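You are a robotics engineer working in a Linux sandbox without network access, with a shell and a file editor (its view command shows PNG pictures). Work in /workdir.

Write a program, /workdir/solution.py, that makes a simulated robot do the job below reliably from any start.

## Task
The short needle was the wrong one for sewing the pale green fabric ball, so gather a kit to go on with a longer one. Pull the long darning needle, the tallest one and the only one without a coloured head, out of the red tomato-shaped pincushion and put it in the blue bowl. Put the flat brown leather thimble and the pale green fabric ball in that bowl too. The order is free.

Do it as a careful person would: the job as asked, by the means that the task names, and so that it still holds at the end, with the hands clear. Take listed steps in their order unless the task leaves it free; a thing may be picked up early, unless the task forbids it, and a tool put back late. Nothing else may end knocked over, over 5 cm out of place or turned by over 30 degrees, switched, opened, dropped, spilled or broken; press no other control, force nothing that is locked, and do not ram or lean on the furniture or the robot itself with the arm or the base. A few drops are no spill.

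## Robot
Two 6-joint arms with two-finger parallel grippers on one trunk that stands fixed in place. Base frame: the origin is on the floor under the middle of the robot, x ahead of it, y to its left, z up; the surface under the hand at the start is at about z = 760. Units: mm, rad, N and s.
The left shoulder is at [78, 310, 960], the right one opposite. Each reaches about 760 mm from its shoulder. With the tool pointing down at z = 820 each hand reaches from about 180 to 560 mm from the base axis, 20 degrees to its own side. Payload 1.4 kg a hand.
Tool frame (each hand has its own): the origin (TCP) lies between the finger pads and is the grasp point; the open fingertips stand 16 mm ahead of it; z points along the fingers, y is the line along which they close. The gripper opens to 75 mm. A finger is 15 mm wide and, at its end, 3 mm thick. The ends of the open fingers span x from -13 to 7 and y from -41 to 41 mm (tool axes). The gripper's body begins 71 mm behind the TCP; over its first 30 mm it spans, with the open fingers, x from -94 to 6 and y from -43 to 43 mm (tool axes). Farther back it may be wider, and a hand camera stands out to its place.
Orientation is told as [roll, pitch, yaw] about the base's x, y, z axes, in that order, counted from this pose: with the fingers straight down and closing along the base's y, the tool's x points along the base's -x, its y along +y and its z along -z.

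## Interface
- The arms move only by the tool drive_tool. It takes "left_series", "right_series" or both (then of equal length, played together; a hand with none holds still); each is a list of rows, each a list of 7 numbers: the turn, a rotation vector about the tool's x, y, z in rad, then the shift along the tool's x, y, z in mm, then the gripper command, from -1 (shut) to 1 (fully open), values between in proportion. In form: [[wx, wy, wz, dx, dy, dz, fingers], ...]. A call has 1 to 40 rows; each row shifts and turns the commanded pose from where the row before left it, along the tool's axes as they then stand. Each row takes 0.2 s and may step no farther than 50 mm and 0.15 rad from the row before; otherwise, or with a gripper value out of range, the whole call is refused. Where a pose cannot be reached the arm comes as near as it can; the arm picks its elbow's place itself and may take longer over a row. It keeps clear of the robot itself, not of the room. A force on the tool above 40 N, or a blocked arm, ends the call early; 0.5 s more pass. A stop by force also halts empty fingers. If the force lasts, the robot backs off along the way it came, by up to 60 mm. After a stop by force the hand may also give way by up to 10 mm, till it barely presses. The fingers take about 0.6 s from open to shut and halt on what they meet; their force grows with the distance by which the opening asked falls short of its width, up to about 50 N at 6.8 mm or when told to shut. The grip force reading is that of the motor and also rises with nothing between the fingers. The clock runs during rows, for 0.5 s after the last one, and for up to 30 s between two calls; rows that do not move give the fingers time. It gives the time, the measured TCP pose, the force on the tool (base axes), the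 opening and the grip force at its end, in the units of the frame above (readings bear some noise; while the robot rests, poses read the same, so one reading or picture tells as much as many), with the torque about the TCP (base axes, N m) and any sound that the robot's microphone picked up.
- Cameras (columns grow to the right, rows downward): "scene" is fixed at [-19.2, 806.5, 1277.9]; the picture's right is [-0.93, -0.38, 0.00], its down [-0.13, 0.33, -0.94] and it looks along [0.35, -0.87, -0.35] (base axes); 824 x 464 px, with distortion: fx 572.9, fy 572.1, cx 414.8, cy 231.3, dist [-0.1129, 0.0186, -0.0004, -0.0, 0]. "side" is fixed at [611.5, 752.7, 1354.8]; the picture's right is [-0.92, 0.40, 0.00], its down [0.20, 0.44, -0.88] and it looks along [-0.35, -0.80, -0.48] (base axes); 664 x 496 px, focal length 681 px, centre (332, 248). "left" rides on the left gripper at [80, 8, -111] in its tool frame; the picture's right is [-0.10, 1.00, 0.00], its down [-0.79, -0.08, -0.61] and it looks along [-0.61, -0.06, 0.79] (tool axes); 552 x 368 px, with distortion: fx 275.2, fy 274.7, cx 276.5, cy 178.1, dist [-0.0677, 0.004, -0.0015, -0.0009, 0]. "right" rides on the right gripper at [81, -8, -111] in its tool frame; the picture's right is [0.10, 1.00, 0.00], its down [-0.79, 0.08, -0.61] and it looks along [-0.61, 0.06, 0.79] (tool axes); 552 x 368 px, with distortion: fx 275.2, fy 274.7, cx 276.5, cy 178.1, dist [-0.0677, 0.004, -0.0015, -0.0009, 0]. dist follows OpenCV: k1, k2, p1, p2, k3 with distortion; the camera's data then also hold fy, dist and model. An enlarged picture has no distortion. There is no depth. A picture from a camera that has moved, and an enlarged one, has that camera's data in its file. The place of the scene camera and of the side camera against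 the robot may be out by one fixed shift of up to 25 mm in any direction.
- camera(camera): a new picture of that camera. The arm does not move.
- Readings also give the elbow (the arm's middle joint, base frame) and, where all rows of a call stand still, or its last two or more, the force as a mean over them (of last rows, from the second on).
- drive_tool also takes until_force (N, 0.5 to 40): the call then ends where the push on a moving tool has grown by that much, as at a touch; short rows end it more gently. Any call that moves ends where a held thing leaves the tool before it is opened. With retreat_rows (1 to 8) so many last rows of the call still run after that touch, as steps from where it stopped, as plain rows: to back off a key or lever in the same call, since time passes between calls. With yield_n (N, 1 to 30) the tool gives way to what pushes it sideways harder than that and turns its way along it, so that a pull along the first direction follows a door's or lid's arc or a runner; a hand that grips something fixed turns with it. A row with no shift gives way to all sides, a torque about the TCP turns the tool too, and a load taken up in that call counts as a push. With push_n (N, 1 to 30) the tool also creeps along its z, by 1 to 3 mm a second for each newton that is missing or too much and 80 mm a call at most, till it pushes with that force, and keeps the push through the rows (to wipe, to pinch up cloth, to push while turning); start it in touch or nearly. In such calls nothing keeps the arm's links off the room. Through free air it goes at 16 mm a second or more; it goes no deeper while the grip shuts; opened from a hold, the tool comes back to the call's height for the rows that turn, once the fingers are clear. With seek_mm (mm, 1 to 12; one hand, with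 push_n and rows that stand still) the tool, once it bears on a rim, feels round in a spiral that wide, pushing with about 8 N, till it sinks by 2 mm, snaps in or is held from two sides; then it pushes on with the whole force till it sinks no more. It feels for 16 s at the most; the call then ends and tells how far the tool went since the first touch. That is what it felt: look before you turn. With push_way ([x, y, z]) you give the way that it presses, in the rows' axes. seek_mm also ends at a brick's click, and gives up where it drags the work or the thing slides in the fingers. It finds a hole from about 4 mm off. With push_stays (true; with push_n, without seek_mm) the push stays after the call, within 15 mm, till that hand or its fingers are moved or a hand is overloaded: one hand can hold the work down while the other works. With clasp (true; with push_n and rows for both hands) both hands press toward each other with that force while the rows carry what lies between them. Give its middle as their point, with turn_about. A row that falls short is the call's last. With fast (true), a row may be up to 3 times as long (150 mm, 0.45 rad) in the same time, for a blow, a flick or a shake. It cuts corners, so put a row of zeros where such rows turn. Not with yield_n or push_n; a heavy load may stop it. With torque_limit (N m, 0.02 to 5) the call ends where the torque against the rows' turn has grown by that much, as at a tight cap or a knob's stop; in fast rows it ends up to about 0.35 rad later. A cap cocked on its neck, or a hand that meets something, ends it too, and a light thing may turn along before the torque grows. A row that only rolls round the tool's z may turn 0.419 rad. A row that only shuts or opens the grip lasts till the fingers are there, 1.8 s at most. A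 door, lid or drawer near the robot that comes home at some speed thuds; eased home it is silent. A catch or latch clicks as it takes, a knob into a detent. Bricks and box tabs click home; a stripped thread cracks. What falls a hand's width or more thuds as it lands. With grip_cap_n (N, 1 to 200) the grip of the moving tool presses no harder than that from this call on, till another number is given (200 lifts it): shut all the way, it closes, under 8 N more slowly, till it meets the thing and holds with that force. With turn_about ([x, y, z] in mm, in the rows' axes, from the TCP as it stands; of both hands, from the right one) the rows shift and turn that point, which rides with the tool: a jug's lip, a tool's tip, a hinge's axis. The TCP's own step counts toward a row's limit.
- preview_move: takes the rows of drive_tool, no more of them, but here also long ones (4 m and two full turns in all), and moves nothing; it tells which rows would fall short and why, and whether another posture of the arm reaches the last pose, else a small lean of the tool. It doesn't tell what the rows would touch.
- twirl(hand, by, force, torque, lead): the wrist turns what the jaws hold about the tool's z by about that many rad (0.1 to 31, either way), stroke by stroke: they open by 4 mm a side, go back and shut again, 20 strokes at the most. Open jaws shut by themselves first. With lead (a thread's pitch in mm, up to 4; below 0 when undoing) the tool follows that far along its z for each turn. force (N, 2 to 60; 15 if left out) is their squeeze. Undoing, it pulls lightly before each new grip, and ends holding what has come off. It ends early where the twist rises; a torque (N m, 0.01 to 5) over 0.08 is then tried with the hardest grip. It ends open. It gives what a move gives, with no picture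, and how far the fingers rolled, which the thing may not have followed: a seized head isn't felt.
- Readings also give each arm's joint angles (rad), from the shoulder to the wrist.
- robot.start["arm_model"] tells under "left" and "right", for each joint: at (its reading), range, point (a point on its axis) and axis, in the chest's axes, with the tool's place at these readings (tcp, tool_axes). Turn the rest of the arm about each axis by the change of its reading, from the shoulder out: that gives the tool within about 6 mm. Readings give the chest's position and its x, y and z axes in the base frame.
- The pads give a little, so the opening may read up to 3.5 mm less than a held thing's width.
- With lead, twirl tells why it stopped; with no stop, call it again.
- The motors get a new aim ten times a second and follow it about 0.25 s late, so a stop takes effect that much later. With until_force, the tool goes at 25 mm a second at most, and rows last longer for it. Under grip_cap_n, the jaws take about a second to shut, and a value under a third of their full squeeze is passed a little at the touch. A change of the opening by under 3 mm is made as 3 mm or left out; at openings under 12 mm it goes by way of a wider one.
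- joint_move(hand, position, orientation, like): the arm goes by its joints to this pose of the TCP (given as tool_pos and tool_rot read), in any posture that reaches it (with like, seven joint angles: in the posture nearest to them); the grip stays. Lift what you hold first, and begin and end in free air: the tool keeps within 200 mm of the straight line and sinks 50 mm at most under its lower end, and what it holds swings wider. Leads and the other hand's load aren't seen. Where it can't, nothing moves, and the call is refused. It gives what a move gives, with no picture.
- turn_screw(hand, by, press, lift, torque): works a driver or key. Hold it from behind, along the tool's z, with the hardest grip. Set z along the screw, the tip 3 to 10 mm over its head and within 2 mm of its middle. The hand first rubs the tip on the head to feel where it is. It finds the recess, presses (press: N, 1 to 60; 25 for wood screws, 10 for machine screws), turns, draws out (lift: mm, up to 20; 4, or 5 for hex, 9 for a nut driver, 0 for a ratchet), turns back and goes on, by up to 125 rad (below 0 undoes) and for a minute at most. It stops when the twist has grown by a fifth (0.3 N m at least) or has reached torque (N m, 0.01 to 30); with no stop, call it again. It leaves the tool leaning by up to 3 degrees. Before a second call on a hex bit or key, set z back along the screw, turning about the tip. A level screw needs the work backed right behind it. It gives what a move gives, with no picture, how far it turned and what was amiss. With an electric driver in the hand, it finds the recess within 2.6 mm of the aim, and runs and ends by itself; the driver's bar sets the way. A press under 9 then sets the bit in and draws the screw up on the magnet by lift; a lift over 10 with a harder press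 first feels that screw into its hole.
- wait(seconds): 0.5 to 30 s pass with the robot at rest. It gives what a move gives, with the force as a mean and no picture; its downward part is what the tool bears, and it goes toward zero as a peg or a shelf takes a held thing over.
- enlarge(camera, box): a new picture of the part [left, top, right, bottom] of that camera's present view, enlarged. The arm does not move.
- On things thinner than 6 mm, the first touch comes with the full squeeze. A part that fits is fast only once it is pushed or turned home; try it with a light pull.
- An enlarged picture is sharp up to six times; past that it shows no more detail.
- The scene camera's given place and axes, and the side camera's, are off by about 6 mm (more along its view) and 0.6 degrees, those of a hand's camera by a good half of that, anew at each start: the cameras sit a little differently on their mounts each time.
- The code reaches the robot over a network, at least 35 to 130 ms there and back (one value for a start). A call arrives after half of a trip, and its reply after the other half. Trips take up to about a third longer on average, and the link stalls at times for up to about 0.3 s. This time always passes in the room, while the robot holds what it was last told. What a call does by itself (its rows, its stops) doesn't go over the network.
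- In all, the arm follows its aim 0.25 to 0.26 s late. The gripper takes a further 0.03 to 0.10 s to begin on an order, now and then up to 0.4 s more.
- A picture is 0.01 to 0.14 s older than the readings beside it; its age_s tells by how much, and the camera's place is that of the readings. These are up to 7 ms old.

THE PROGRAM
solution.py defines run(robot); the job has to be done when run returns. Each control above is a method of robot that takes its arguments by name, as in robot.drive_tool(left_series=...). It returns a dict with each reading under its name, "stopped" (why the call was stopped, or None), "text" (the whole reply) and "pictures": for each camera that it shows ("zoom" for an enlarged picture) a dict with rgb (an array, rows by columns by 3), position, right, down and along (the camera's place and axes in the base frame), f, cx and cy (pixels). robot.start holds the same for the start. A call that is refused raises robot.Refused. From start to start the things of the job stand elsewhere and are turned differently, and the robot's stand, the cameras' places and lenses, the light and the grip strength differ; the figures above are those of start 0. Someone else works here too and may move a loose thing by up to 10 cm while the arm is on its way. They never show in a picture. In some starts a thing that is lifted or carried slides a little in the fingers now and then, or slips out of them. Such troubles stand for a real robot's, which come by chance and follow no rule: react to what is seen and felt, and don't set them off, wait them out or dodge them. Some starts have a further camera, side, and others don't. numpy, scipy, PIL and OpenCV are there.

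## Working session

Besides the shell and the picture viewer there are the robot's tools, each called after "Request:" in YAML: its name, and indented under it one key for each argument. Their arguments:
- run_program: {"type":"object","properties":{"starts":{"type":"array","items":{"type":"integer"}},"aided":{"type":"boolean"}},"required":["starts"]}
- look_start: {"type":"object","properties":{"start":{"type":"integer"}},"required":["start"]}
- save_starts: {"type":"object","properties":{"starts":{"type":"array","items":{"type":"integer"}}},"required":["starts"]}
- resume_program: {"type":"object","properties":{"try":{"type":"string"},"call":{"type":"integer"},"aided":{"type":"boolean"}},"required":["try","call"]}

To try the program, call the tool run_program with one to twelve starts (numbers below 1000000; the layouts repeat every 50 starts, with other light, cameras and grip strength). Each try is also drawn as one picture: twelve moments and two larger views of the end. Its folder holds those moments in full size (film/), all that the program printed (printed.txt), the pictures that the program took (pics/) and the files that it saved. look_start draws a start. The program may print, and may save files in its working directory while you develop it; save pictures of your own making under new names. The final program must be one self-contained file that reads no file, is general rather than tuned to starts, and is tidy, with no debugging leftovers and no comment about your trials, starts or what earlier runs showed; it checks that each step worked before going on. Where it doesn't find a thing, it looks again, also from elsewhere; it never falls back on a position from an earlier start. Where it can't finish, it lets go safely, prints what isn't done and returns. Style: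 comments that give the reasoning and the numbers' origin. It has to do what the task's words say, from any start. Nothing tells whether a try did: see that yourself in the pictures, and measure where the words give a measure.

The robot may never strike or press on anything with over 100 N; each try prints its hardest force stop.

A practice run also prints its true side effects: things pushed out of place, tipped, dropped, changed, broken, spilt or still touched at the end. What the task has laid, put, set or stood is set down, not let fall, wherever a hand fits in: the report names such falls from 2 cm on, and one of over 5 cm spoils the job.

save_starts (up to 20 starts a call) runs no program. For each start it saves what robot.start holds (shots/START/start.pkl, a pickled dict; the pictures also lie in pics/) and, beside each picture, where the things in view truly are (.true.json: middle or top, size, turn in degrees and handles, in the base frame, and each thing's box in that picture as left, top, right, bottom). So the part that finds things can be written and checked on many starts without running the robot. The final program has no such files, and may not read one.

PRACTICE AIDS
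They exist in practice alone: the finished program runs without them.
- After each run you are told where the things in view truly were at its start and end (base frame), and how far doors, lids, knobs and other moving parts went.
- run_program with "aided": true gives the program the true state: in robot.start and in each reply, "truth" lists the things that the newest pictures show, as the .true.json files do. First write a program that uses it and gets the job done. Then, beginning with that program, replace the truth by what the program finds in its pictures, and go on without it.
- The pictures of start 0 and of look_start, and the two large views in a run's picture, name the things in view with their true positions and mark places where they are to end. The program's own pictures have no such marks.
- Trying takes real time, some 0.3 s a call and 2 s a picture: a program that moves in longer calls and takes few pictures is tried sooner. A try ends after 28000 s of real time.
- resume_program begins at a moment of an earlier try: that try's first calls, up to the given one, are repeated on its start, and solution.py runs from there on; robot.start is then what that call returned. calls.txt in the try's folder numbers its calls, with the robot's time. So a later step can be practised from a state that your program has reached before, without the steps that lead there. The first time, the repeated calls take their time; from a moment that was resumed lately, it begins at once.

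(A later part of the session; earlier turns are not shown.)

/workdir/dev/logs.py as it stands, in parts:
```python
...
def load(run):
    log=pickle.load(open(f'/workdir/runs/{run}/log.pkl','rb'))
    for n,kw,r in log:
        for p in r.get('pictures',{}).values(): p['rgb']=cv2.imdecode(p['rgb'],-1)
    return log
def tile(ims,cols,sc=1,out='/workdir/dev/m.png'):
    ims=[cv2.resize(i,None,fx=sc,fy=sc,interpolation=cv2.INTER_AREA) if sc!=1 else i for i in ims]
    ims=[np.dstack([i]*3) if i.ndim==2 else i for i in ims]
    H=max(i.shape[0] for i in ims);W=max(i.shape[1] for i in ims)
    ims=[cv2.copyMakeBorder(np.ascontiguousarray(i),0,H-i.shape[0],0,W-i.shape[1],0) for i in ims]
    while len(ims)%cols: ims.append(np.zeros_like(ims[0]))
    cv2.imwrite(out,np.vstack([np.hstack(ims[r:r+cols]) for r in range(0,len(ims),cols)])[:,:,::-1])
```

View /workdir/dev/m.png

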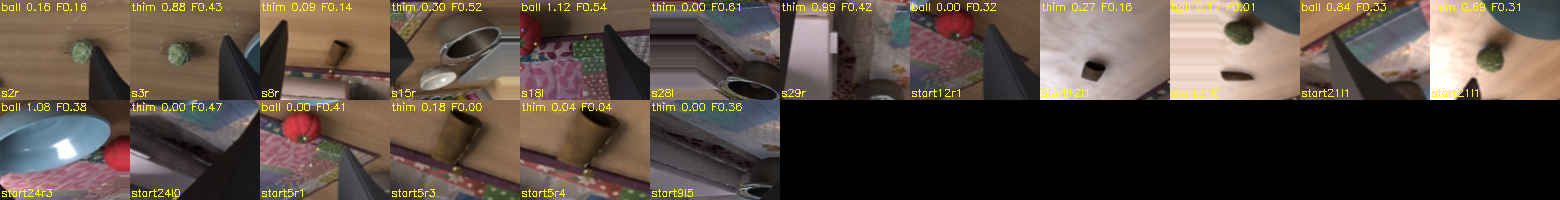

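```bash
cd /workdir; ls; ls src dev runs | head -100; cat src/a_head.py
```

```text
dev
pics
runs
shots
solution.py
src
start0
dev:
ba.py
ba_004_start0.pkl
ba_004_start3.pkl
base.py
c_fabr.png
c_leat.png
collect.py
exp1.py
kin.py
logs.py
m.png
m1.png
mont.py
reach.py
summ.py
t2.py
t3.py
t_adj.py
t_det.py
tile.py
tips.py

runs:
003_start0
004_start0
004_start1
004_start3
005_start0
006_start1
006_start12
006_start18
006_start21
006_start24
006_start4
006_start5
006_start9

src:
a_head.py
b_view.py
c_find.py
"""Put the darning needle, the leather thimble and the fabric ball into the blue bowl.

The arms' readings are degrees off and the cameras sit loosely, so each hand first
calibrates itself from its own pictures, and every thing is measured again from close by
just before the hand goes for it. All lengths are in mm, in the base frame unless told.
"""
from itertools import combinations, product

import cv2
import numpy as np
from scipy.ndimage import map_coordinates
from scipy.optimize import least_squares, minimize
from scipy.spatial.transform import Rotation

UP = np.array([0.0, 0.0, 1.0])
TABLE = 760.0                   # height of the table, from the robot's description
CLOTH = TABLE + 5               # top of the quilt and its mat, where nearly all texture is
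WORK_AREA = (190, 720), (-480, 480)     # x and y range of the table that the hands can serve

# Measured sizes of the things.
BOWL_RADIUS, BOWL_DEPTH, BOWL_FLOOR = 61.0, 43.0, 5.0
BALL_RADIUS = 15.5
CUSHION_RADIUS, CUSHION_HEIGHT = 33.0, 44.0
THIMBLE_LENGTH, THIMBLE_WIDTH, THIMBLE_HEIGHT = 46.0, 25.0, 12.0
NEEDLE_LENGTH = 60.0

# A finger is a wedge. Its end lies 16 ahead of the TCP and is 11 wide; the edge on the
# camera's side runs straight back, the other one flares out by 0.85 per mm.
TIP_Z, TIP_X, FLARE = 16.0, 5.5, 0.85
FULL_OPENING = 75.0


class Trouble(Exception):
    """A step did not work; the message says which."""


# ------------------------------------------------------------------------------ geometry

def unit(v):
    return v / np.linalg.norm(v, axis=-1, keepdims=True)


def turn(rotation_vector):
    return Rotation.from_rotvec(rotation_vector).as_matrix()


def turn_between(start, end):
    """Rotation vector, in base axes, that takes one attitude to another."""
    return Rotation.from_matrix(end @ start.T).as_rotvec()


def from_angles(roll_pitch_yaw):
    """Tool axes (as columns) for an orientation told the robot's way."""
    return Rotation.from_euler("xyz", roll_pitch_yaw).as_matrix() @ np.diag([-1.0, 1.0, -1.0])


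def attitude(heading, tilt, roll=0.0):
    """Tool axes facing `heading`, the fingers swung forward from plumb by `tilt` (degrees)."""
    return from_angles(np.radians([roll, -tilt, heading]))


def compass(heading):
    return np.array([np.cos(np.radians(heading)), np.sin(np.radians(heading)), 0.0])


def bearing(v):
    return np.degrees(np.arctan2(v[1], v[0]))


def apart(a, b):
    """Horizontal distance."""
    return np.linalg.norm((np.asarray(a) - b)[..., :2], axis=-1)


def at_height(point, z):
    return np.array([point[0], point[1], z])


def finger_points(opening, side, backs=(0, 12, 24, 36, 48, 60, 75)):
    """Points on the edges of one finger in the tool frame, `backs` mm behind its end."""
    points = []
    for back in backs:
        thickness = np.interp(back, [0, 25, 75], [3, 7, 27])
        for x in np.linspace(TIP_X, -TIP_X - FLARE * back, 3):
            points += [(x, side * (opening / 2 + t), TIP_Z - back) for t in (0, thickness)]
    return np.array(points)
```

```bash
cd /workdir; cat src/b_view.py
```

```text
# ------------------------------------------------------------------------------ pictures

class View:
    """A hand camera's picture, with the arm's best knowledge of where the camera was."""

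    def __init__(self, picture, arm):
        self.rgb = np.ascontiguousarray(picture["rgb"])
        f = picture["f"]
        self.matrix = np.array([[f, 0, picture["cx"]],
                                [0, picture.get("fy", f), picture["cy"]], [0, 0, 1]])
        self.distortion = np.array(picture.get("dist", np.zeros(5)), float)
        self.tcp, self.tool, self.opening = arm.p, arm.R, arm.width
        self.eye = arm.p + arm.R @ arm.camera_place
        self.axes = arm.R @ arm.camera_axes

    def shift(self, rotation, offset):
        """Correct the hand's pose by a turn about the TCP and an offset."""
        self.eye = self.tcp + rotation @ (self.eye - self.tcp) + offset
        self.tcp = self.tcp + offset
        self.axes, self.tool = rotation @ self.axes, rotation @ self.tool

    def pixels(self, points):
        points = np.asarray(points, float)
        local = (points - self.eye) @ self.axes
        x, y = np.moveaxis(local[..., :2] / np.maximum(local[..., 2:], 1.0), -1, 0)
        k1, k2, p1, p2, _ = self.distortion
        r2 = np.minimum(x * x + y * y, 3.0)     # the lens model holds only in the picture
        gain = 1 + k1 * r2 + k2 * r2 * r2
        bent = np.stack([x * gain + 2 * p1 * x * y + p2 * (r2 + 2 * x * x),
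                         y * gain + 2 * p2 * x * y + p1 * (r2 + 2 * y * y)], axis=-1)
        return bent * self.matrix.diagonal()[:2] + self.matrix[:2, 2]

    def rays(self, pixels):
        pixels = np.asarray(pixels, float).reshape(-1, 1, 2)
        flat = cv2.undistortPoints(pixels, self.matrix, self.distortion)[:, 0]
        return unit(np.column_stack([flat, np.ones(len(flat))])) @ self.axes.T

    def on_plane(self, pixels, z):
        """Where the pixels' rays meet the level z; rays that never do end far away."""
        rays = self.rays(pixels)
        return self.eye + rays * ((z - self.eye[2]) / np.minimum(rays[:, 2:], -1e-3))

    def scale(self, point):
        """Pixels per mm at a point."""
        return self.matrix[0, 0] / max((point - self.eye) @ self.axes[:, 2], 1.0)

    def free(self, margin=1.5):
        """Mask of the pixels that the hand itself doesn't cover."""
        mask = np.ones(self.rgb.shape[:2], np.uint8)
        body = np.array(list(product((8, -94), (-70, 70), (-56, -95))))
        for part in (finger_points(self.opening, 1, (0, 25)), finger_points(self.opening, -1, (0, 25)),
                     finger_points(self.opening, 1, (25, 75)), finger_points(self.opening, -1, (25, 75)),
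                     body):
            outline = cv2.convexHull(self.pixels(self.tcp + part @ self.tool.T).astype(np.int32))
            cv2.fillConvexPoly(mask, outline, 0)
            cv2.polylines(mask, [outline], True, 0, int(2 * margin * self.scale(self.tcp)) + 1)
        return mask

    def log_colours(self):
        """Logarithms of red, green and blue: their differences don't depend on brightness."""
        return cv2.split(np.log(cv2.GaussianBlur(self.rgb.astype(np.float32), (0, 0), 0.8) + 6))


def sample(image, pixels):
    return map_coordinates(image, [pixels[..., 1], pixels[..., 0]], order=1, cval=0.0)


def find_camera_offset(views):
    """How far the camera sits from its assumed place (tool axes), from the open fingertips.

    The outline of each fingertip is slid over the pictures till it has dark inside and
    bright outside; the camera is then put where it would see the tips there.
    """
    view = views[0]
    brightness = [np.log(v.rgb.max(axis=2) + 10.0) for v in views]
    shifts = np.mgrid[-18:18:0.5, -18:18:0.5].reshape(2, -1).T
    tips, seen = [], []
    for side in (-1, 1):
        # The open tips' inner faces are 38 from the middle (41 outside, 3 thick).
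        corners = np.array([(-TIP_X - 24 * FLARE, 38, TIP_Z - 24), (-TIP_X, 38, TIP_Z),
                            (TIP_X, 38, TIP_Z), (TIP_X, 41, TIP_Z), (TIP_X, 44.5, TIP_Z - 24)])
        corners = view.tcp + (corners * [1, side, 1]) @ view.tool.T
        outline = view.pixels(corners)
        inside, outside = [], []
        for a, b in zip(outline, outline[1:]):
            edge = np.linspace(a, b, max(2, int(np.linalg.norm(b - a))))
            outward = 1.2 * side * unit(b - a)[::-1] * [1, -1]
            inside += list(edge - outward)
            outside += list(edge + outward)
        contrast = sum(np.clip(sample(image, outside + shifts[:, None])
                               - sample(image, inside + shifts[:, None]), -0.2, 0.6).mean(axis=1)
                       for image in brightness)
        tips.append(corners[2])
        seen.append(outline[2] + shifts[contrast.argmax()])
    fit = least_squares(lambda d: (view.pixels(tips - view.tool @ d) - seen).ravel(), np.zeros(3))
    # The mount is off by a few mm; more than that, or tips that disagree, is a false match.
    return fit.x if np.abs(fit.fun).max() < 1.5 and np.linalg.norm(fit.x) < 14 else None


def matched_rays(views):
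    """Features seen in two views: the views' numbers and the two rays, for all pairs."""
    sift = cv2.SIFT_create(2000, contrastThreshold=0.015)
    features = []
    for view in views:
        grey = cv2.createCLAHE(2.0, (4, 4)).apply(cv2.cvtColor(view.rgb, cv2.COLOR_RGB2GRAY))
        spots, looks = sift.detectAndCompute(grey, view.free(margin=4))
        features.append((view.rays([s.pt for s in spots]), np.sqrt(looks / looks.sum(axis=1, keepdims=True)))
                        if len(spots) > 10 else None)
    rows = [np.empty((0, 8))]
    for a, b in combinations([i for i, f in enumerate(features) if f], 2):
        pairs = cv2.BFMatcher().knnMatch(features[a][1], features[b][1], k=2)
        rows += [np.r_[a, b, features[a][0][m.queryIdx], features[b][0][m.trainIdx]]
                 for m, runner_up in pairs if m.distance < 0.8 * runner_up.distance]
    rows = np.vstack(rows)
    return rows[:, 0].astype(int), rows[:, 1].astype(int), rows[:, 2:5], rows[:, 5:]


def adjust_views(views, doubt_degrees, doubt_height):
    """Move the views till matched rays meet, and meet on the cloth where they are near it.

    The readings' error is nearly the same in neighbouring poses: one common turn and height
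    offset, and per view only the joints' play (about 0.25 degrees and 1 mm). Returns the
    common part, or None, with the views untouched, where too few features agree.
    """
    a, b, ray_a, ray_b = matched_rays(views)
    tcps = np.array([v.tcp for v in views])
    arms = np.array([v.eye - v.tcp for v in views])
    spread = np.r_[[np.radians(doubt_degrees)] * 3, doubt_height,
                   ([np.radians(0.25)] * 3 + [1.0] * 3) * len(views)]

    def corrections(x):
        own = x[4:].reshape(-1, 6)
        return turn(own[:, :3]) @ turn(x[:3]), own[:, 3:] + x[3] * UP

    def misses(x):
        """Per match: how far the rays pass each other (pixels), and where (mm over the cloth)."""
        rotations, offsets = corrections(x)
        eyes = tcps + offsets + np.einsum("nij,nj->ni", rotations, arms)
        u = np.einsum("nij,nj->ni", rotations[a], ray_a)
        v = np.einsum("nij,nj->ni", rotations[b], ray_b)
        base, normal = eyes[b] - eyes[a], np.cross(u, v)
        along = (np.cross(base, v) * normal).sum(1) / np.maximum((normal ** 2).sum(1), 1e-9)
        gap = (unit(np.cross(base, u)) * v).sum(1) * views[0].matrix[0, 0]
        return gap, eyes[a, 2] + along * u[:, 2] - CLOTH

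    def refine(x, gap_scale, height_scale):
        """One Gauss-Newton step, with weights that ignore what is far beyond the scales."""
        residual = np.concatenate(misses(x))
        jacobian = np.column_stack([(np.concatenate(misses(x + step)) - residual) / step.sum()
                                    for step in np.diag(spread * 1e-3)])
        scales = np.repeat([gap_scale, height_scale], len(a))
        weights = 1 / (scales * (1 + (residual / scales) ** 2)) ** 2
        return x - np.linalg.solve(jacobian.T * weights @ jacobian + np.diag(spread ** -2),
                                   jacobian.T @ (weights * residual) + x / spread ** 2)

    if len(a) < 40:
        return None
    x = np.zeros(len(spread))
    for gap_scale in (20, 10, 5, 3, 2, 1, 1):
        x = refine(x, gap_scale, 1e9)
    gap, height = misses(x)
    levels = np.arange(-25.0, 26.0)
    x[3] -= levels[(np.abs(height[np.abs(gap) < 1.5] - levels[:, None]) < 5).sum(1).argmax()]
    for height_scale in (8, 6, 4, 3, 3, 3):
        x = refine(x, 0.7, height_scale)
    gap, height = misses(x)
    agree = (np.abs(gap) < 1) & (np.abs(height) < 4)
    if min(np.sum(agree & ((a == i) | (b == i))) for i in range(len(views))) < 15 \
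            or np.linalg.norm(x[:3]) > np.radians(10):
        return None
    for view, rotation, offset in zip(views, *corrections(x)):
        view.shift(rotation, offset)
    return turn(x[:3]), x[3]
```

```bash
cd /workdir; cat src/c_find.py; cat dev/kin.py; cat dev/base.py; cat dev/t_adj.py; cat dev/logs.py
```

```text
# ------------------------------------------------------------------------------ finding things

class Sighting:
    """Where a thing was seen: its middle, how clearly, and the way it lies if it is long."""

    def __init__(self, place, score, heading=0.0, whole=True):
        self.place, self.score, self.heading, self.whole = place, score, heading, whole


class Patch:
    """A region of a picture that stands out in some colour measure."""

    def __init__(self, view, contour, measure, free):
        self.view = view
        self.fill = cv2.contourArea(contour) / cv2.contourArea(cv2.convexHull(contour))
        self.outline = contour[:, 0].astype(float)
        along = np.roll(self.outline, -3, axis=0) - np.roll(self.outline, 3, axis=0)
        outward = unit(along[:, ::-1] * [1, -1] + 1e-9) * np.sign(cv2.contourArea(contour, True))
        self.inner, self.outer = self.outline - 2 * outward, self.outline + 2.5 * outward
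        self.true_edge = sample(free, self.outer) > 0.9     # not cut by hand or picture's edge
        self.step = sample(measure, self.inner) - sample(measure, self.outer)
        spokes = self.outline - self.outline.mean(axis=0)
        self.body = self.outline - np.array([0.2, 0.5, 0.8])[:, None, None] * spokes
        ring = self.outline + np.array([0.5, 1.0])[:, None, None] * spokes
        self.ring = ring[sample(free, ring) > 0.9]

    def inside(self, image):
        return np.median(sample(image, self.body))

    def plain_ground(self, hue):
        """1 where most of the surroundings have one hue, as the table has; less on patchwork."""
        around = sample(hue, self.ring) if len(self.ring) else np.zeros(1)
        return 0.35 + 0.65 * likeness(np.median(np.abs(around - np.median(around))), 0, 0.05)

    def sharpness(self):
        """The step in the measure that most of the outline shows."""
        return np.mean(np.minimum(self.step[self.true_edge], 1.5 * np.median(self.step[self.true_edge])))

    def as_round(self, z):
        """Middle on the level z and the two half widths, were this a round thing."""
        rays = self.view.rays(cv2.convexHull(self.outline.astype(np.float32))[:, 0])
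        facing = Rotation.align_vectors([UP], [unit(rays.mean(axis=0))])[0]
        local = facing.apply(rays)
        moments = cv2.moments((1000 * local[:, :2] / local[:, 2:]).astype(np.float32))
        ray = facing.inv().apply([moments["m10"], moments["m01"], 1000 * moments["m00"]])
        offset = ray * (z - self.view.eye[2]) / min(ray[2], -1e-3)
        half_widths = 2e-3 * np.sqrt(np.linalg.eigvalsh(second_moments(moments)))
        return self.view.eye + offset, half_widths * np.linalg.norm(offset)


def second_moments(moments):
    return np.array([[moments["mu20"], moments["mu11"]], [moments["mu11"], moments["mu02"]]]) / moments["m00"]


def in_work_area(place):
    return all(low < value < high for value, (low, high) in zip(place, WORK_AREA))


def patches(view, measure, levels, z, radius):
    """Regions of about that radius at height z, cut from the measure at each level in turn.

    No one threshold suits all lights, so all are tried and the shapes decide.
    """
    free = view.free()
    for level in levels:
        mask = cv2.morphologyEx((measure > level) * free, cv2.MORPH_OPEN, np.ones((3, 3)))
        for contour in cv2.findContours(mask, cv2.RETR_LIST, cv2.CHAIN_APPROX_NONE)[0]:
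            area = cv2.contourArea(contour, True)       # holes come with the other sign
            if area > -40:
                continue
            place = view.on_plane(contour[:, 0].mean(axis=0), z)[0]
            if in_work_area(place) and 0.35 < np.sqrt(-area / np.pi) / view.scale(place) / radius < 1.9:
                patch = Patch(view, contour, measure, free.astype(np.float32))
                if patch.true_edge.mean() > 0.3:
                    yield patch


def likeness(value, wanted, tolerance):
    return np.exp(-0.5 * ((value - wanted) / tolerance) ** 2)


def find_ball(view, ground=TABLE):
    """Round, of the ball's size, and greener than both the wood and the bowl."""
    red, green, blue = view.log_colours()
    measure = np.minimum(green - red + 0.1, green - blue + 0.02)
    measure = cv2.morphologyEx(measure, cv2.MORPH_CLOSE, np.ones((3, 3)))   # over its white threads
    for patch in patches(view, measure, np.arange(-0.12, 0.3, 0.03), ground + BALL_RADIUS, BALL_RADIUS):
        place, (narrow, wide) = patch.as_round(ground + BALL_RADIUS)
        score = (likeness(narrow, BALL_RADIUS - 0.7, 2.5) * likeness(wide, BALL_RADIUS + 0.5, 2.5)
                 * likeness(patch.fill, 0.97, 0.12) * min(patch.sharpness() / 0.12, 1.2)
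                 * patch.plain_ground(red - green))
        yield Sighting(place, score, whole=patch.true_edge.mean() > 0.9)


def find_cushion(view, ground=TABLE):
    """Round, of the pincushion's size, and of a deeper red than anything on the quilt."""
    red, green, _ = view.log_colours()
    z = ground + CUSHION_HEIGHT / 2
    measure = cv2.morphologyEx(red - green, cv2.MORPH_CLOSE, np.ones((5, 5)))    # over its seams
    for patch in patches(view, measure, np.arange(0.6, 1.4, 0.1), z, CUSHION_RADIUS):
        place, (narrow, wide) = patch.as_round(z)
        score = (likeness(narrow, CUSHION_RADIUS - 4, 5) * likeness(wide, CUSHION_RADIUS + 1, 5)
                 * likeness(patch.fill, 1, 0.2) * min(patch.sharpness() / 0.5, 1.2))
        yield Sighting(place, score, whole=patch.true_edge.mean() > 0.9)


def find_thimble(view, ground=TABLE):
    """A sharp-edged brown oblong of the thimble's size; it has least blue against the wood."""
    red, green, blue = view.log_colours()
    z = ground + THIMBLE_HEIGHT / 2
    measure = -blue - 3 * np.maximum(blue - green, 0)     # the quilt's dark hem is purplish
    for patch in patches(view, measure, -np.arange(2.4, 4.9, 0.1), z, 18):
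        if patch.inside(red - blue) < 0.2 or not 0.05 < patch.inside(red - green) < 0.55:
            continue
        outline = view.on_plane(patch.outline, z)[:, :2].astype(np.float32)
        moments = cv2.moments(outline)
        place = np.array([moments["m10"] / moments["m00"], moments["m01"] / moments["m00"], z])
        variances, directions = np.linalg.eigh(second_moments(moments))
        width, length = np.sqrt(12 * variances)         # sides of the like rectangle
        heading = bearing(directions[:, 1])
        # Its shadow and, seen aslant, its thickness add some mm to the outline.
        score = (likeness(length, THIMBLE_LENGTH + 1, 6.5) * likeness(width, THIMBLE_WIDTH - 1, 4)
                 * likeness(patch.fill, 0.97, 0.1) * min(patch.sharpness() / 0.6, 1.2)
                 * patch.plain_ground(red - green))
        yield Sighting(place, score, heading, whole=patch.true_edge.mean() > 0.9)


def find_bowl(view, ground=TABLE):
    """A blue region whose far side is a circle of the rim's size; gives the rim's middle.

    On the near side the outer wall shows below the rim, so that side is left out.
    """
    red, _, blue = view.log_colours()
    z = ground + BOWL_DEPTH
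    for patch in patches(view, blue - red, np.arange(-0.25, 0.6, 0.07), z, BOWL_RADIUS):
        if patch.inside(blue - red) < 0.1:
            continue
        edge = view.on_plane(patch.outline, z)[:, :2]
        outward = unit(view.on_plane(patch.outer, z)[:, :2] - edge + 1e-9)
        rim = patch.true_edge & (outward @ unit(edge.mean(axis=0) - view.eye[:2]) > -0.3)
        if rim.sum() < 20:
            continue
        fit = least_squares(
            lambda c: np.r_[np.linalg.norm(edge[rim] - c[:2], axis=1) - c[2], c[2] - BOWL_RADIUS],
            np.r_[np.median(edge[rim] - BOWL_RADIUS * outward[rim], axis=0), BOWL_RADIUS], loss="cauchy")
        on_circle = np.abs(np.linalg.norm(edge - fit.x[:2], axis=1) - fit.x[2]) < 2.5
        spokes = edge[on_circle & patch.true_edge] - fit.x[:2]
        arc = 10 * len(set(np.degrees(np.arctan2(spokes[:, 1], spokes[:, 0])) // 10))
        score = (likeness(fit.x[2], BOWL_RADIUS, 7) * min(arc / 240, 1) ** 2
                 * on_circle[rim].mean() * min(patch.sharpness() / 0.3, 1.2))
        yield Sighting(np.r_[fit.x[:2], z], score, whole=arc >= 170)


FINDERS = {"ball": find_ball, "pincushion": find_cushion, "thimble": find_thimble, "bowl": find_bowl}

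import numpy as np, pickle
from scipy.spatial.transform import Rotation as Rot
np.set_printoptions(suppress=True,precision=2,linewidth=200)
J=[0,1,3,4,5,6]
class Kin:
    def __init__(s,m,chest):
        s.at=np.array(m['at'])[J];s.pt=np.array(m['point'])[J]+chest;s.ax=np.array(m['axis'])[J];s.ax/=np.linalg.norm(s.ax,axis=1)[:,None]
        s.tcp=np.array(m['tcp'])+chest;s.R=Rot.from_matrix(np.array(m['tool_axes']).T).as_matrix();s.rng=np.array(m['range'])[J]
    def fk(s,q):
        R=np.eye(3);t=np.zeros(3);A=[];P=[]
        for a,p,d in zip(s.ax,s.pt,q-s.at):
            A.append(R@a);P.append(R@p+t);Q=Rot.from_rotvec(a*d).as_matrix();t=t+R@(p-Q@p);R=R@Q
        x=R@s.tcp+t;A=np.array(A)
        return x,R@s.R,np.r_[np.cross(A,x-np.array(P)).T,A.T*200]
    def ik(s,p,R,q):
        for i in range(50):
            x,Q,Jm=s.fk(q);e=np.r_[p-x,200*Rot.from_matrix(R@Q.T).as_rotvec()]
            if np.linalg.norm(e)<0.02:break
            q=np.clip(q+np.linalg.solve(Jm.T@Jm+4*np.eye(6),Jm.T@e),*s.rng.T)
        return q,np.linalg.norm(e)
if __name__=='__main__':
    d=pickle.load(open('runs/004_start0/log.pkl','rb'))
    prev={}
    for l in d['log']:
        h=l['hand'];k=Kin(d['model'][h],np.array([0,0,960.]));q=np.array(l['r'][h+'_joint angles'])[J]
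        qc,e=k.ik(*l['cmd'],q);x,_,_=k.fk(q)
        print(h[0],'fkerr',x-l['r'][h+'_tool_pos'],'lag mrad',((qc-q)*1000).round(0),'move',((q-prev.get(h,k.at))*1000).round(0));prev[h]=q
import numpy as np, cv2
from scipy.spatial.transform import Rotation as Rot
UP = np.array([0.0, 0.0, 1.0])
DOWN_POSE = np.diag([-1.0, 1.0, -1.0])
def turn(v): return Rot.from_rotvec(v).as_matrix()
def attitude(heading, tilt, roll=0.0):
    return Rot.from_euler("xyz", [roll, -tilt, heading], degrees=True).as_matrix() @ DOWN_POSE
class Arm:
    def __init__(s, robot, side):
        s.robot=robot; s.side=side; s.read(robot.start); s.cp,s.cR=s.p,s.R; s.opening=75
        s.base=np.array([60,300 if side=='left' else -300,0.])
    def read(s,r):
        s.r=r; s.p=np.array(r[s.side+'_tool_pos']); s.R=Rot.from_euler('xyz',r[s.side+'_tool_rot']).as_matrix()@DOWN_POSE
    def radial(s,p): return np.degrees(np.arctan2(p[1]-s.base[1],p[0]-s.base[0]))
    def go(s,p1,R1=None,opening=None,step=30,**kw):
        R1=s.cR if R1 is None else R1; p1=np.array(p1,float)
        if opening is not None: s.opening=opening
        w=Rot.from_matrix(s.cR.T@R1).as_rotvec(); n=int(max(1,np.ceil(np.linalg.norm(p1-s.cp)/step),np.ceil(np.linalg.norm(w)/0.1)))
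        rows=[];Rk=s.cR
        for k in range(n):
            rows.append([float(a) for a in [*(w/n),*(Rk.T@(p1-s.cp)/n),s.opening/37.5-1]]); Rk=Rk@turn(w/n)
        r=s.robot.drive_tool(**{s.side+'_series':rows},**kw); s.read(r); s.cp,s.cR=p1,R1
        ex={k:v for k,v in r.items() if not k.startswith(('left_','right_','chest')) and k not in('text','truth','pictures','t','stopped') and 'allow' not in k}
        print(s.side,r['t'],p1.round(0),'lag',(s.p-p1).round(1),r[s.side+'_force'],r['stopped'],r[s.side+'_grip_width'],r[s.side+'_grasp_force'],ex)
        if r['stopped'] or any('reach' in k for k in ex): s.cp,s.cR=s.p,s.R
        return r
import pickle
class Logged:
    def __init__(s,robot): s._r=robot; s.start=robot.start; s.Refused=robot.Refused; s.log=[('start',{},s.pack(robot.start))]
    def pack(s,r):
        r=dict(r); r['pictures']={k:{**v,'rgb':cv2.imencode('.png',v['rgb'])[1]} for k,v in r.get('pictures',{}).items()}; return r
    def __getattr__(s,n):
        def f(**kw):
            r=getattr(s._r,n)(**kw); s.log.append((n,kw,s.pack(r))); return r
        return f
    def save(s): pickle.dump(s.log,open('log.pkl','wb'))
import sys,time; sys.path.insert(0,'dev')
from logs import *
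import glob
for f in sorted(glob.glob('src/[abc]_*.py')): exec(open(f).read())
np.set_printoptions(suppress=True,precision=1,linewidth=200)
class FA:
    def __init__(s,start,side):
        s.side=side;s.skew=np.eye(3);s.lift=0;s.read(start);c=start['pictures'][side]
        s.camera_place=s.R.T@(c['position']-s.p); s.camera_axes=s.R.T@Rotation.from_matrix(np.array([c['right'],c['down'],c['along']]).T).as_matrix()
    def read(s,r): s.p=np.array(r[s.side+'_tool_pos'])+s.lift*UP;s.R=s.skew@from_angles(r[s.side+'_tool_rot']);s.width=r[s.side+'_grip_width']
def views(log,arm):
    out=[];arm.read(log[0][2]);out.append(View(log[0][2]['pictures'][arm.side],arm))
    for n,k,r in log[1:]:
        if arm.side+'_tool_pos' in r: arm.read(r)
        if k.get('camera')==arm.side: out.append(View(list(r['pictures'].values())[0],arm))
    return out
def truth(log):
    th={}
    for n,k,r in log:
        for t in r.get('truth',[]): th[t['name']]=t
    return th
def calibrated(log,side,verbose=False):
    arm=FA(log[0][2],side);V=views(log,arm);off=find_camera_offset(V[:3]);arm.camera_place=arm.camera_place+off
    V=views(log,arm);t=time.time();res=adjust_views(V[:3],4,8)
    if verbose: print(side,'off',off,'adj',res and (np.degrees(Rotation.from_matrix(res[0]).as_rotvec()),round(res[1],1)),round(time.time()-t,1),end=' | ')
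    if res: arm.skew,arm.lift=res
    return arm,views(log,arm)
if __name__=='__main__':
  for s in (1,4,5,9,12,18,21,24):
    log=load(f'006_start{s}')
    for side in('right','left'):
        print(s,end=' ');arm,V=calibrated(log,side,True)
        res=adjust_views(V[3:6],1,4); print('near',res and (np.degrees(Rotation.from_matrix(res[0]).as_rotvec()),round(res[1],1)))
import pickle, cv2, numpy as np
def load(run):
    log=pickle.load(open(f'/workdir/runs/{run}/log.pkl','rb'))
    for n,kw,r in log:
        for p in r.get('pictures',{}).values(): p['rgb']=cv2.imdecode(p['rgb'],-1)
    return log
def tile(ims,cols,sc=1,out='/workdir/dev/m.png'):
    ims=[cv2.resize(i,None,fx=sc,fy=sc,interpolation=cv2.INTER_AREA) if sc!=1 else i for i in ims]
    ims=[np.dstack([i]*3) if i.ndim==2 else i for i in ims]
    H=max(i.shape[0] for i in ims);W=max(i.shape[1] for i in ims)
    ims=[cv2.copyMakeBorder(np.ascontiguousarray(i),0,H-i.shape[0],0,W-i.shape[1],0) for i in ims]
    while len(ims)%cols: ims.append(np.zeros_like(ims[0]))
    cv2.imwrite(out,np.vstack([np.hstack(ims[r:r+cols]) for r in range(0,len(ims),cols)])[:,:,::-1])
```

View /workdir/start0/pics/000_scene.png

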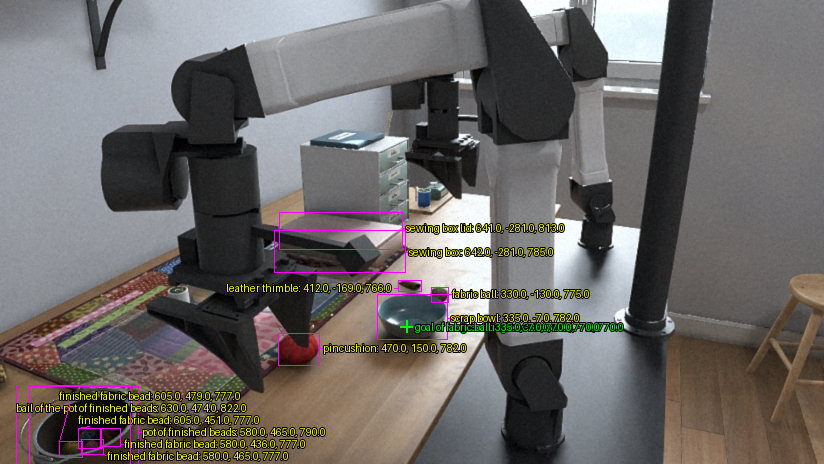

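```bash
cd /workdir; cat > dev/t_show.py <<'E'
import sys; sys.path.insert(0,'dev')
from logs import *
ims=[]
for s in (1,4,9,12):
    log=load(f'006_start{s}')
    z=[r['pictures']['zoom']['rgb'] for n,k,r in log if n=='enlarge']
    ims+=z
tile(ims,3)
for t in log[-1][2].get('truth',log[-2][2].get('truth')): print(t)
E
python3 dev/t_show.py; cat dev/exp1.py
```

```text
{'name': 'long darning needle', 'centre': [583.0, 169.0, 811.0], 'size': [60.0, 1.0, 1.0], 'yaw': -124.0, 'tilt': 70, 'foot_top_z': [783.0, 840.0]}
{'name': 'scrap bowl', 'centre': [529.0, 4.0, 782.0], 'size': [124.0, 121.0, 43.0], 'yaw': -171.0, 'tilt': 0, 'foot_top_z': [760.0, 803.0]}
{'name': 'leather thimble', 'centre': [509.0, -293.0, 766.0], 'size': [46.0, 25.0, 12.0], 'yaw': -79.0, 'tilt': 0, 'foot_top_z': [760.0, 773.0]}
{'name': 'fabric ball', 'centre': [430.0, -130.0, 775.0], 'size': [34.0, 36.0, 30.0], 'yaw': -90.0, 'tilt': 0, 'foot_top_z': [760.0, 790.0]}
{'name': 'glass-headed pin', 'centre': [564.0, 169.0, 804.0], 'size': [36.0, 4.0, 4.0], 'yaw': -73.0, 'tilt': 70, 'foot_top_z': [786.0, 821.0]}
{'name': 'glass-headed pin', 'centre': [548.0, 159.0, 802.0], 'size': [36.0, 4.0, 4.0], 'yaw': -21.0, 'tilt': 66, 'foot_top_z': [785.0, 819.0]}
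{'name': 'glass-headed pin', 'centre': [593.0, 152.0, 802.0], 'size': [36.0, 4.0, 4.0], 'yaw': -176.0, 'tilt': 66, 'foot_top_z': [785.0, 819.0]}
{'name': 'glass-headed pin', 'centre': [552.0, 140.0, 804.0], 'size': [36.0, 4.0, 4.0], 'yaw': 30.0, 'tilt': 70, 'foot_top_z': [786.0, 821.0]}
{'name': 'glass-headed pin', 'centre': [584.0, 135.0, 804.0], 'size': [36.0, 4.0, 4.0], 'yaw': 133.0, 'tilt': 70, 'foot_top_z': [786.0, 821.0]}
{'name': 'glass-headed pin', 'centre': [566.0, 127.0, 802.0], 'size': [36.0, 4.0, 4.0], 'yaw': 81.0, 'tilt': 66, 'foot_top_z': [785.0, 819.0]}
{'name': 'pincushion', 'centre': [570.0, 150.0, 782.0], 'size': [67.0, 66.0, 44.0], 'yaw': 90.0, 'tilt': 0, 'foot_top_z': [760.0, 804.0]}
{'name': 'frosted craft mat', 'centre': [785.0, 100.0, 765.0], 'size': [457.0, 305.0, 2.0], 'yaw': -90.0, 'tilt': 0, 'foot_top_z': [764.0, 766.0]}
{'name': 'stray fabric scrap', 'centre': [734.0, -9.0, 766.0], 'corners': [[740.0, -7.0, 766.0], [728.0, 5.0, 766.0], [727.0, -17.0, 766.0], [739.0, -18.0, 766.0]], 'top_z': 766.0, 'own_corners': [[728.0, 5.0, 766.0], [727.0, -17.0, 766.0], [739.0, -18.0, 766.0], [740.0, -7.0, 766.0]], 'lies_open': 1.0}
{'name': 'stray fabric scrap', 'centre': [810.0, 76.0, 766.0], 'corners': [[828.0, 70.0, 766.0], [799.0, 81.0, 766.0], [796.0, 75.0, 766.0], [828.0, 70.0, 766.0]], 'top_z': 766.0, 'own_corners': [[799.0, 81.0, 766.0], [796.0, 75.0, 766.0], [828.0, 70.0, 766.0], [817.0, 80.0, 766.0]], 'lies_open': 1.0}
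{'name': 'pot of finished beads', 'centre': [680.0, 465.0, 790.0], 'size': [122.0, 148.0, 61.0], 'yaw': 10.0, 'tilt': 0, 'foot_top_z': [760.0, 821.0]}
{'name': 'thread spool', 'centre': [857.0, 119.0, 791.0], 'size': [36.0, 35.0, 50.0], 'yaw': 134.0, 'tilt': 0, 'foot_top_z': [766.0, 816.0]}
def run(robot):
    robot=Logged(robot)
    try: run1(robot)
    finally: robot.save()
def run1(robot):
    th={t['name']:t for t in robot.start['truth']}
    B=np.array(th['fabric ball']['centre']); P=B+[140,280,7]; W=np.array(th['scrap bowl']['centre']); T=np.array(th['leather thimble']['centre'])
    L,R=Arm(robot,'left'),Arm(robot,'right')
    def look(a): return robot.camera(camera=a.side)['pictures'][a.side]
    def zoom(a,X,w):
        c=robot.start['pictures'][a.side]; q=a.R.T@(np.array(X)-a.p); R0=Rot.from_euler('xyz',robot.start[a.side+'_tool_rot']).as_matrix()@DOWN_POSE
        d=R0@q+robot.start[a.side+'_tool_pos']-c['position']; u=c['cx']+c['f']*(d@c['right'])/(d@c['along']); v=c['cy']+c['f']*(d@c['down'])/(d@c['along'])
        v=max(v,w/1.5); robot.enlarge(camera=a.side,box=[int(u-w),int(v-w/1.5),int(u+w),int(v+w/1.5)])
    L.go([270,420,990],attitude(0,0))
    R.go([370,-190,990],attitude(10,25)); look(R)
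    R.go([370,-30,990],attitude(25,25)); look(R)
    for X,back,up,t in [(W,20,110,15),(T,20,100,15),(T,5,45,20),(B,5,50,15)]:
        h=R.radial(X); d=np.array([np.cos(np.radians(h)),np.sin(np.radians(h)),0])
        t=max(t,(np.linalg.norm((X-R.base)[:2])-440)/4.5)
        R.go(X-back*d+up*UP,attitude(h,t)); look(R)
    R.go([270,-380,990],attitude(0,0))
    L.go([370,200,990],attitude(-15,25)); look(L)
    h=L.radial(W); d=np.array([np.cos(np.radians(h)),np.sin(np.radians(h)),0]); L.go(W-30*d+130*UP,attitude(h,25)); look(L)
    h=L.radial(P); d=np.array([np.cos(np.radians(h)),np.sin(np.radians(h)),0]); y=np.cross(UP,d)
    for k in (-50,0,50):
        L.go(P-10*d+k*y+100*UP,attitude(h,30)); zoom(L,P+22*UP,115)
    look(L)
```

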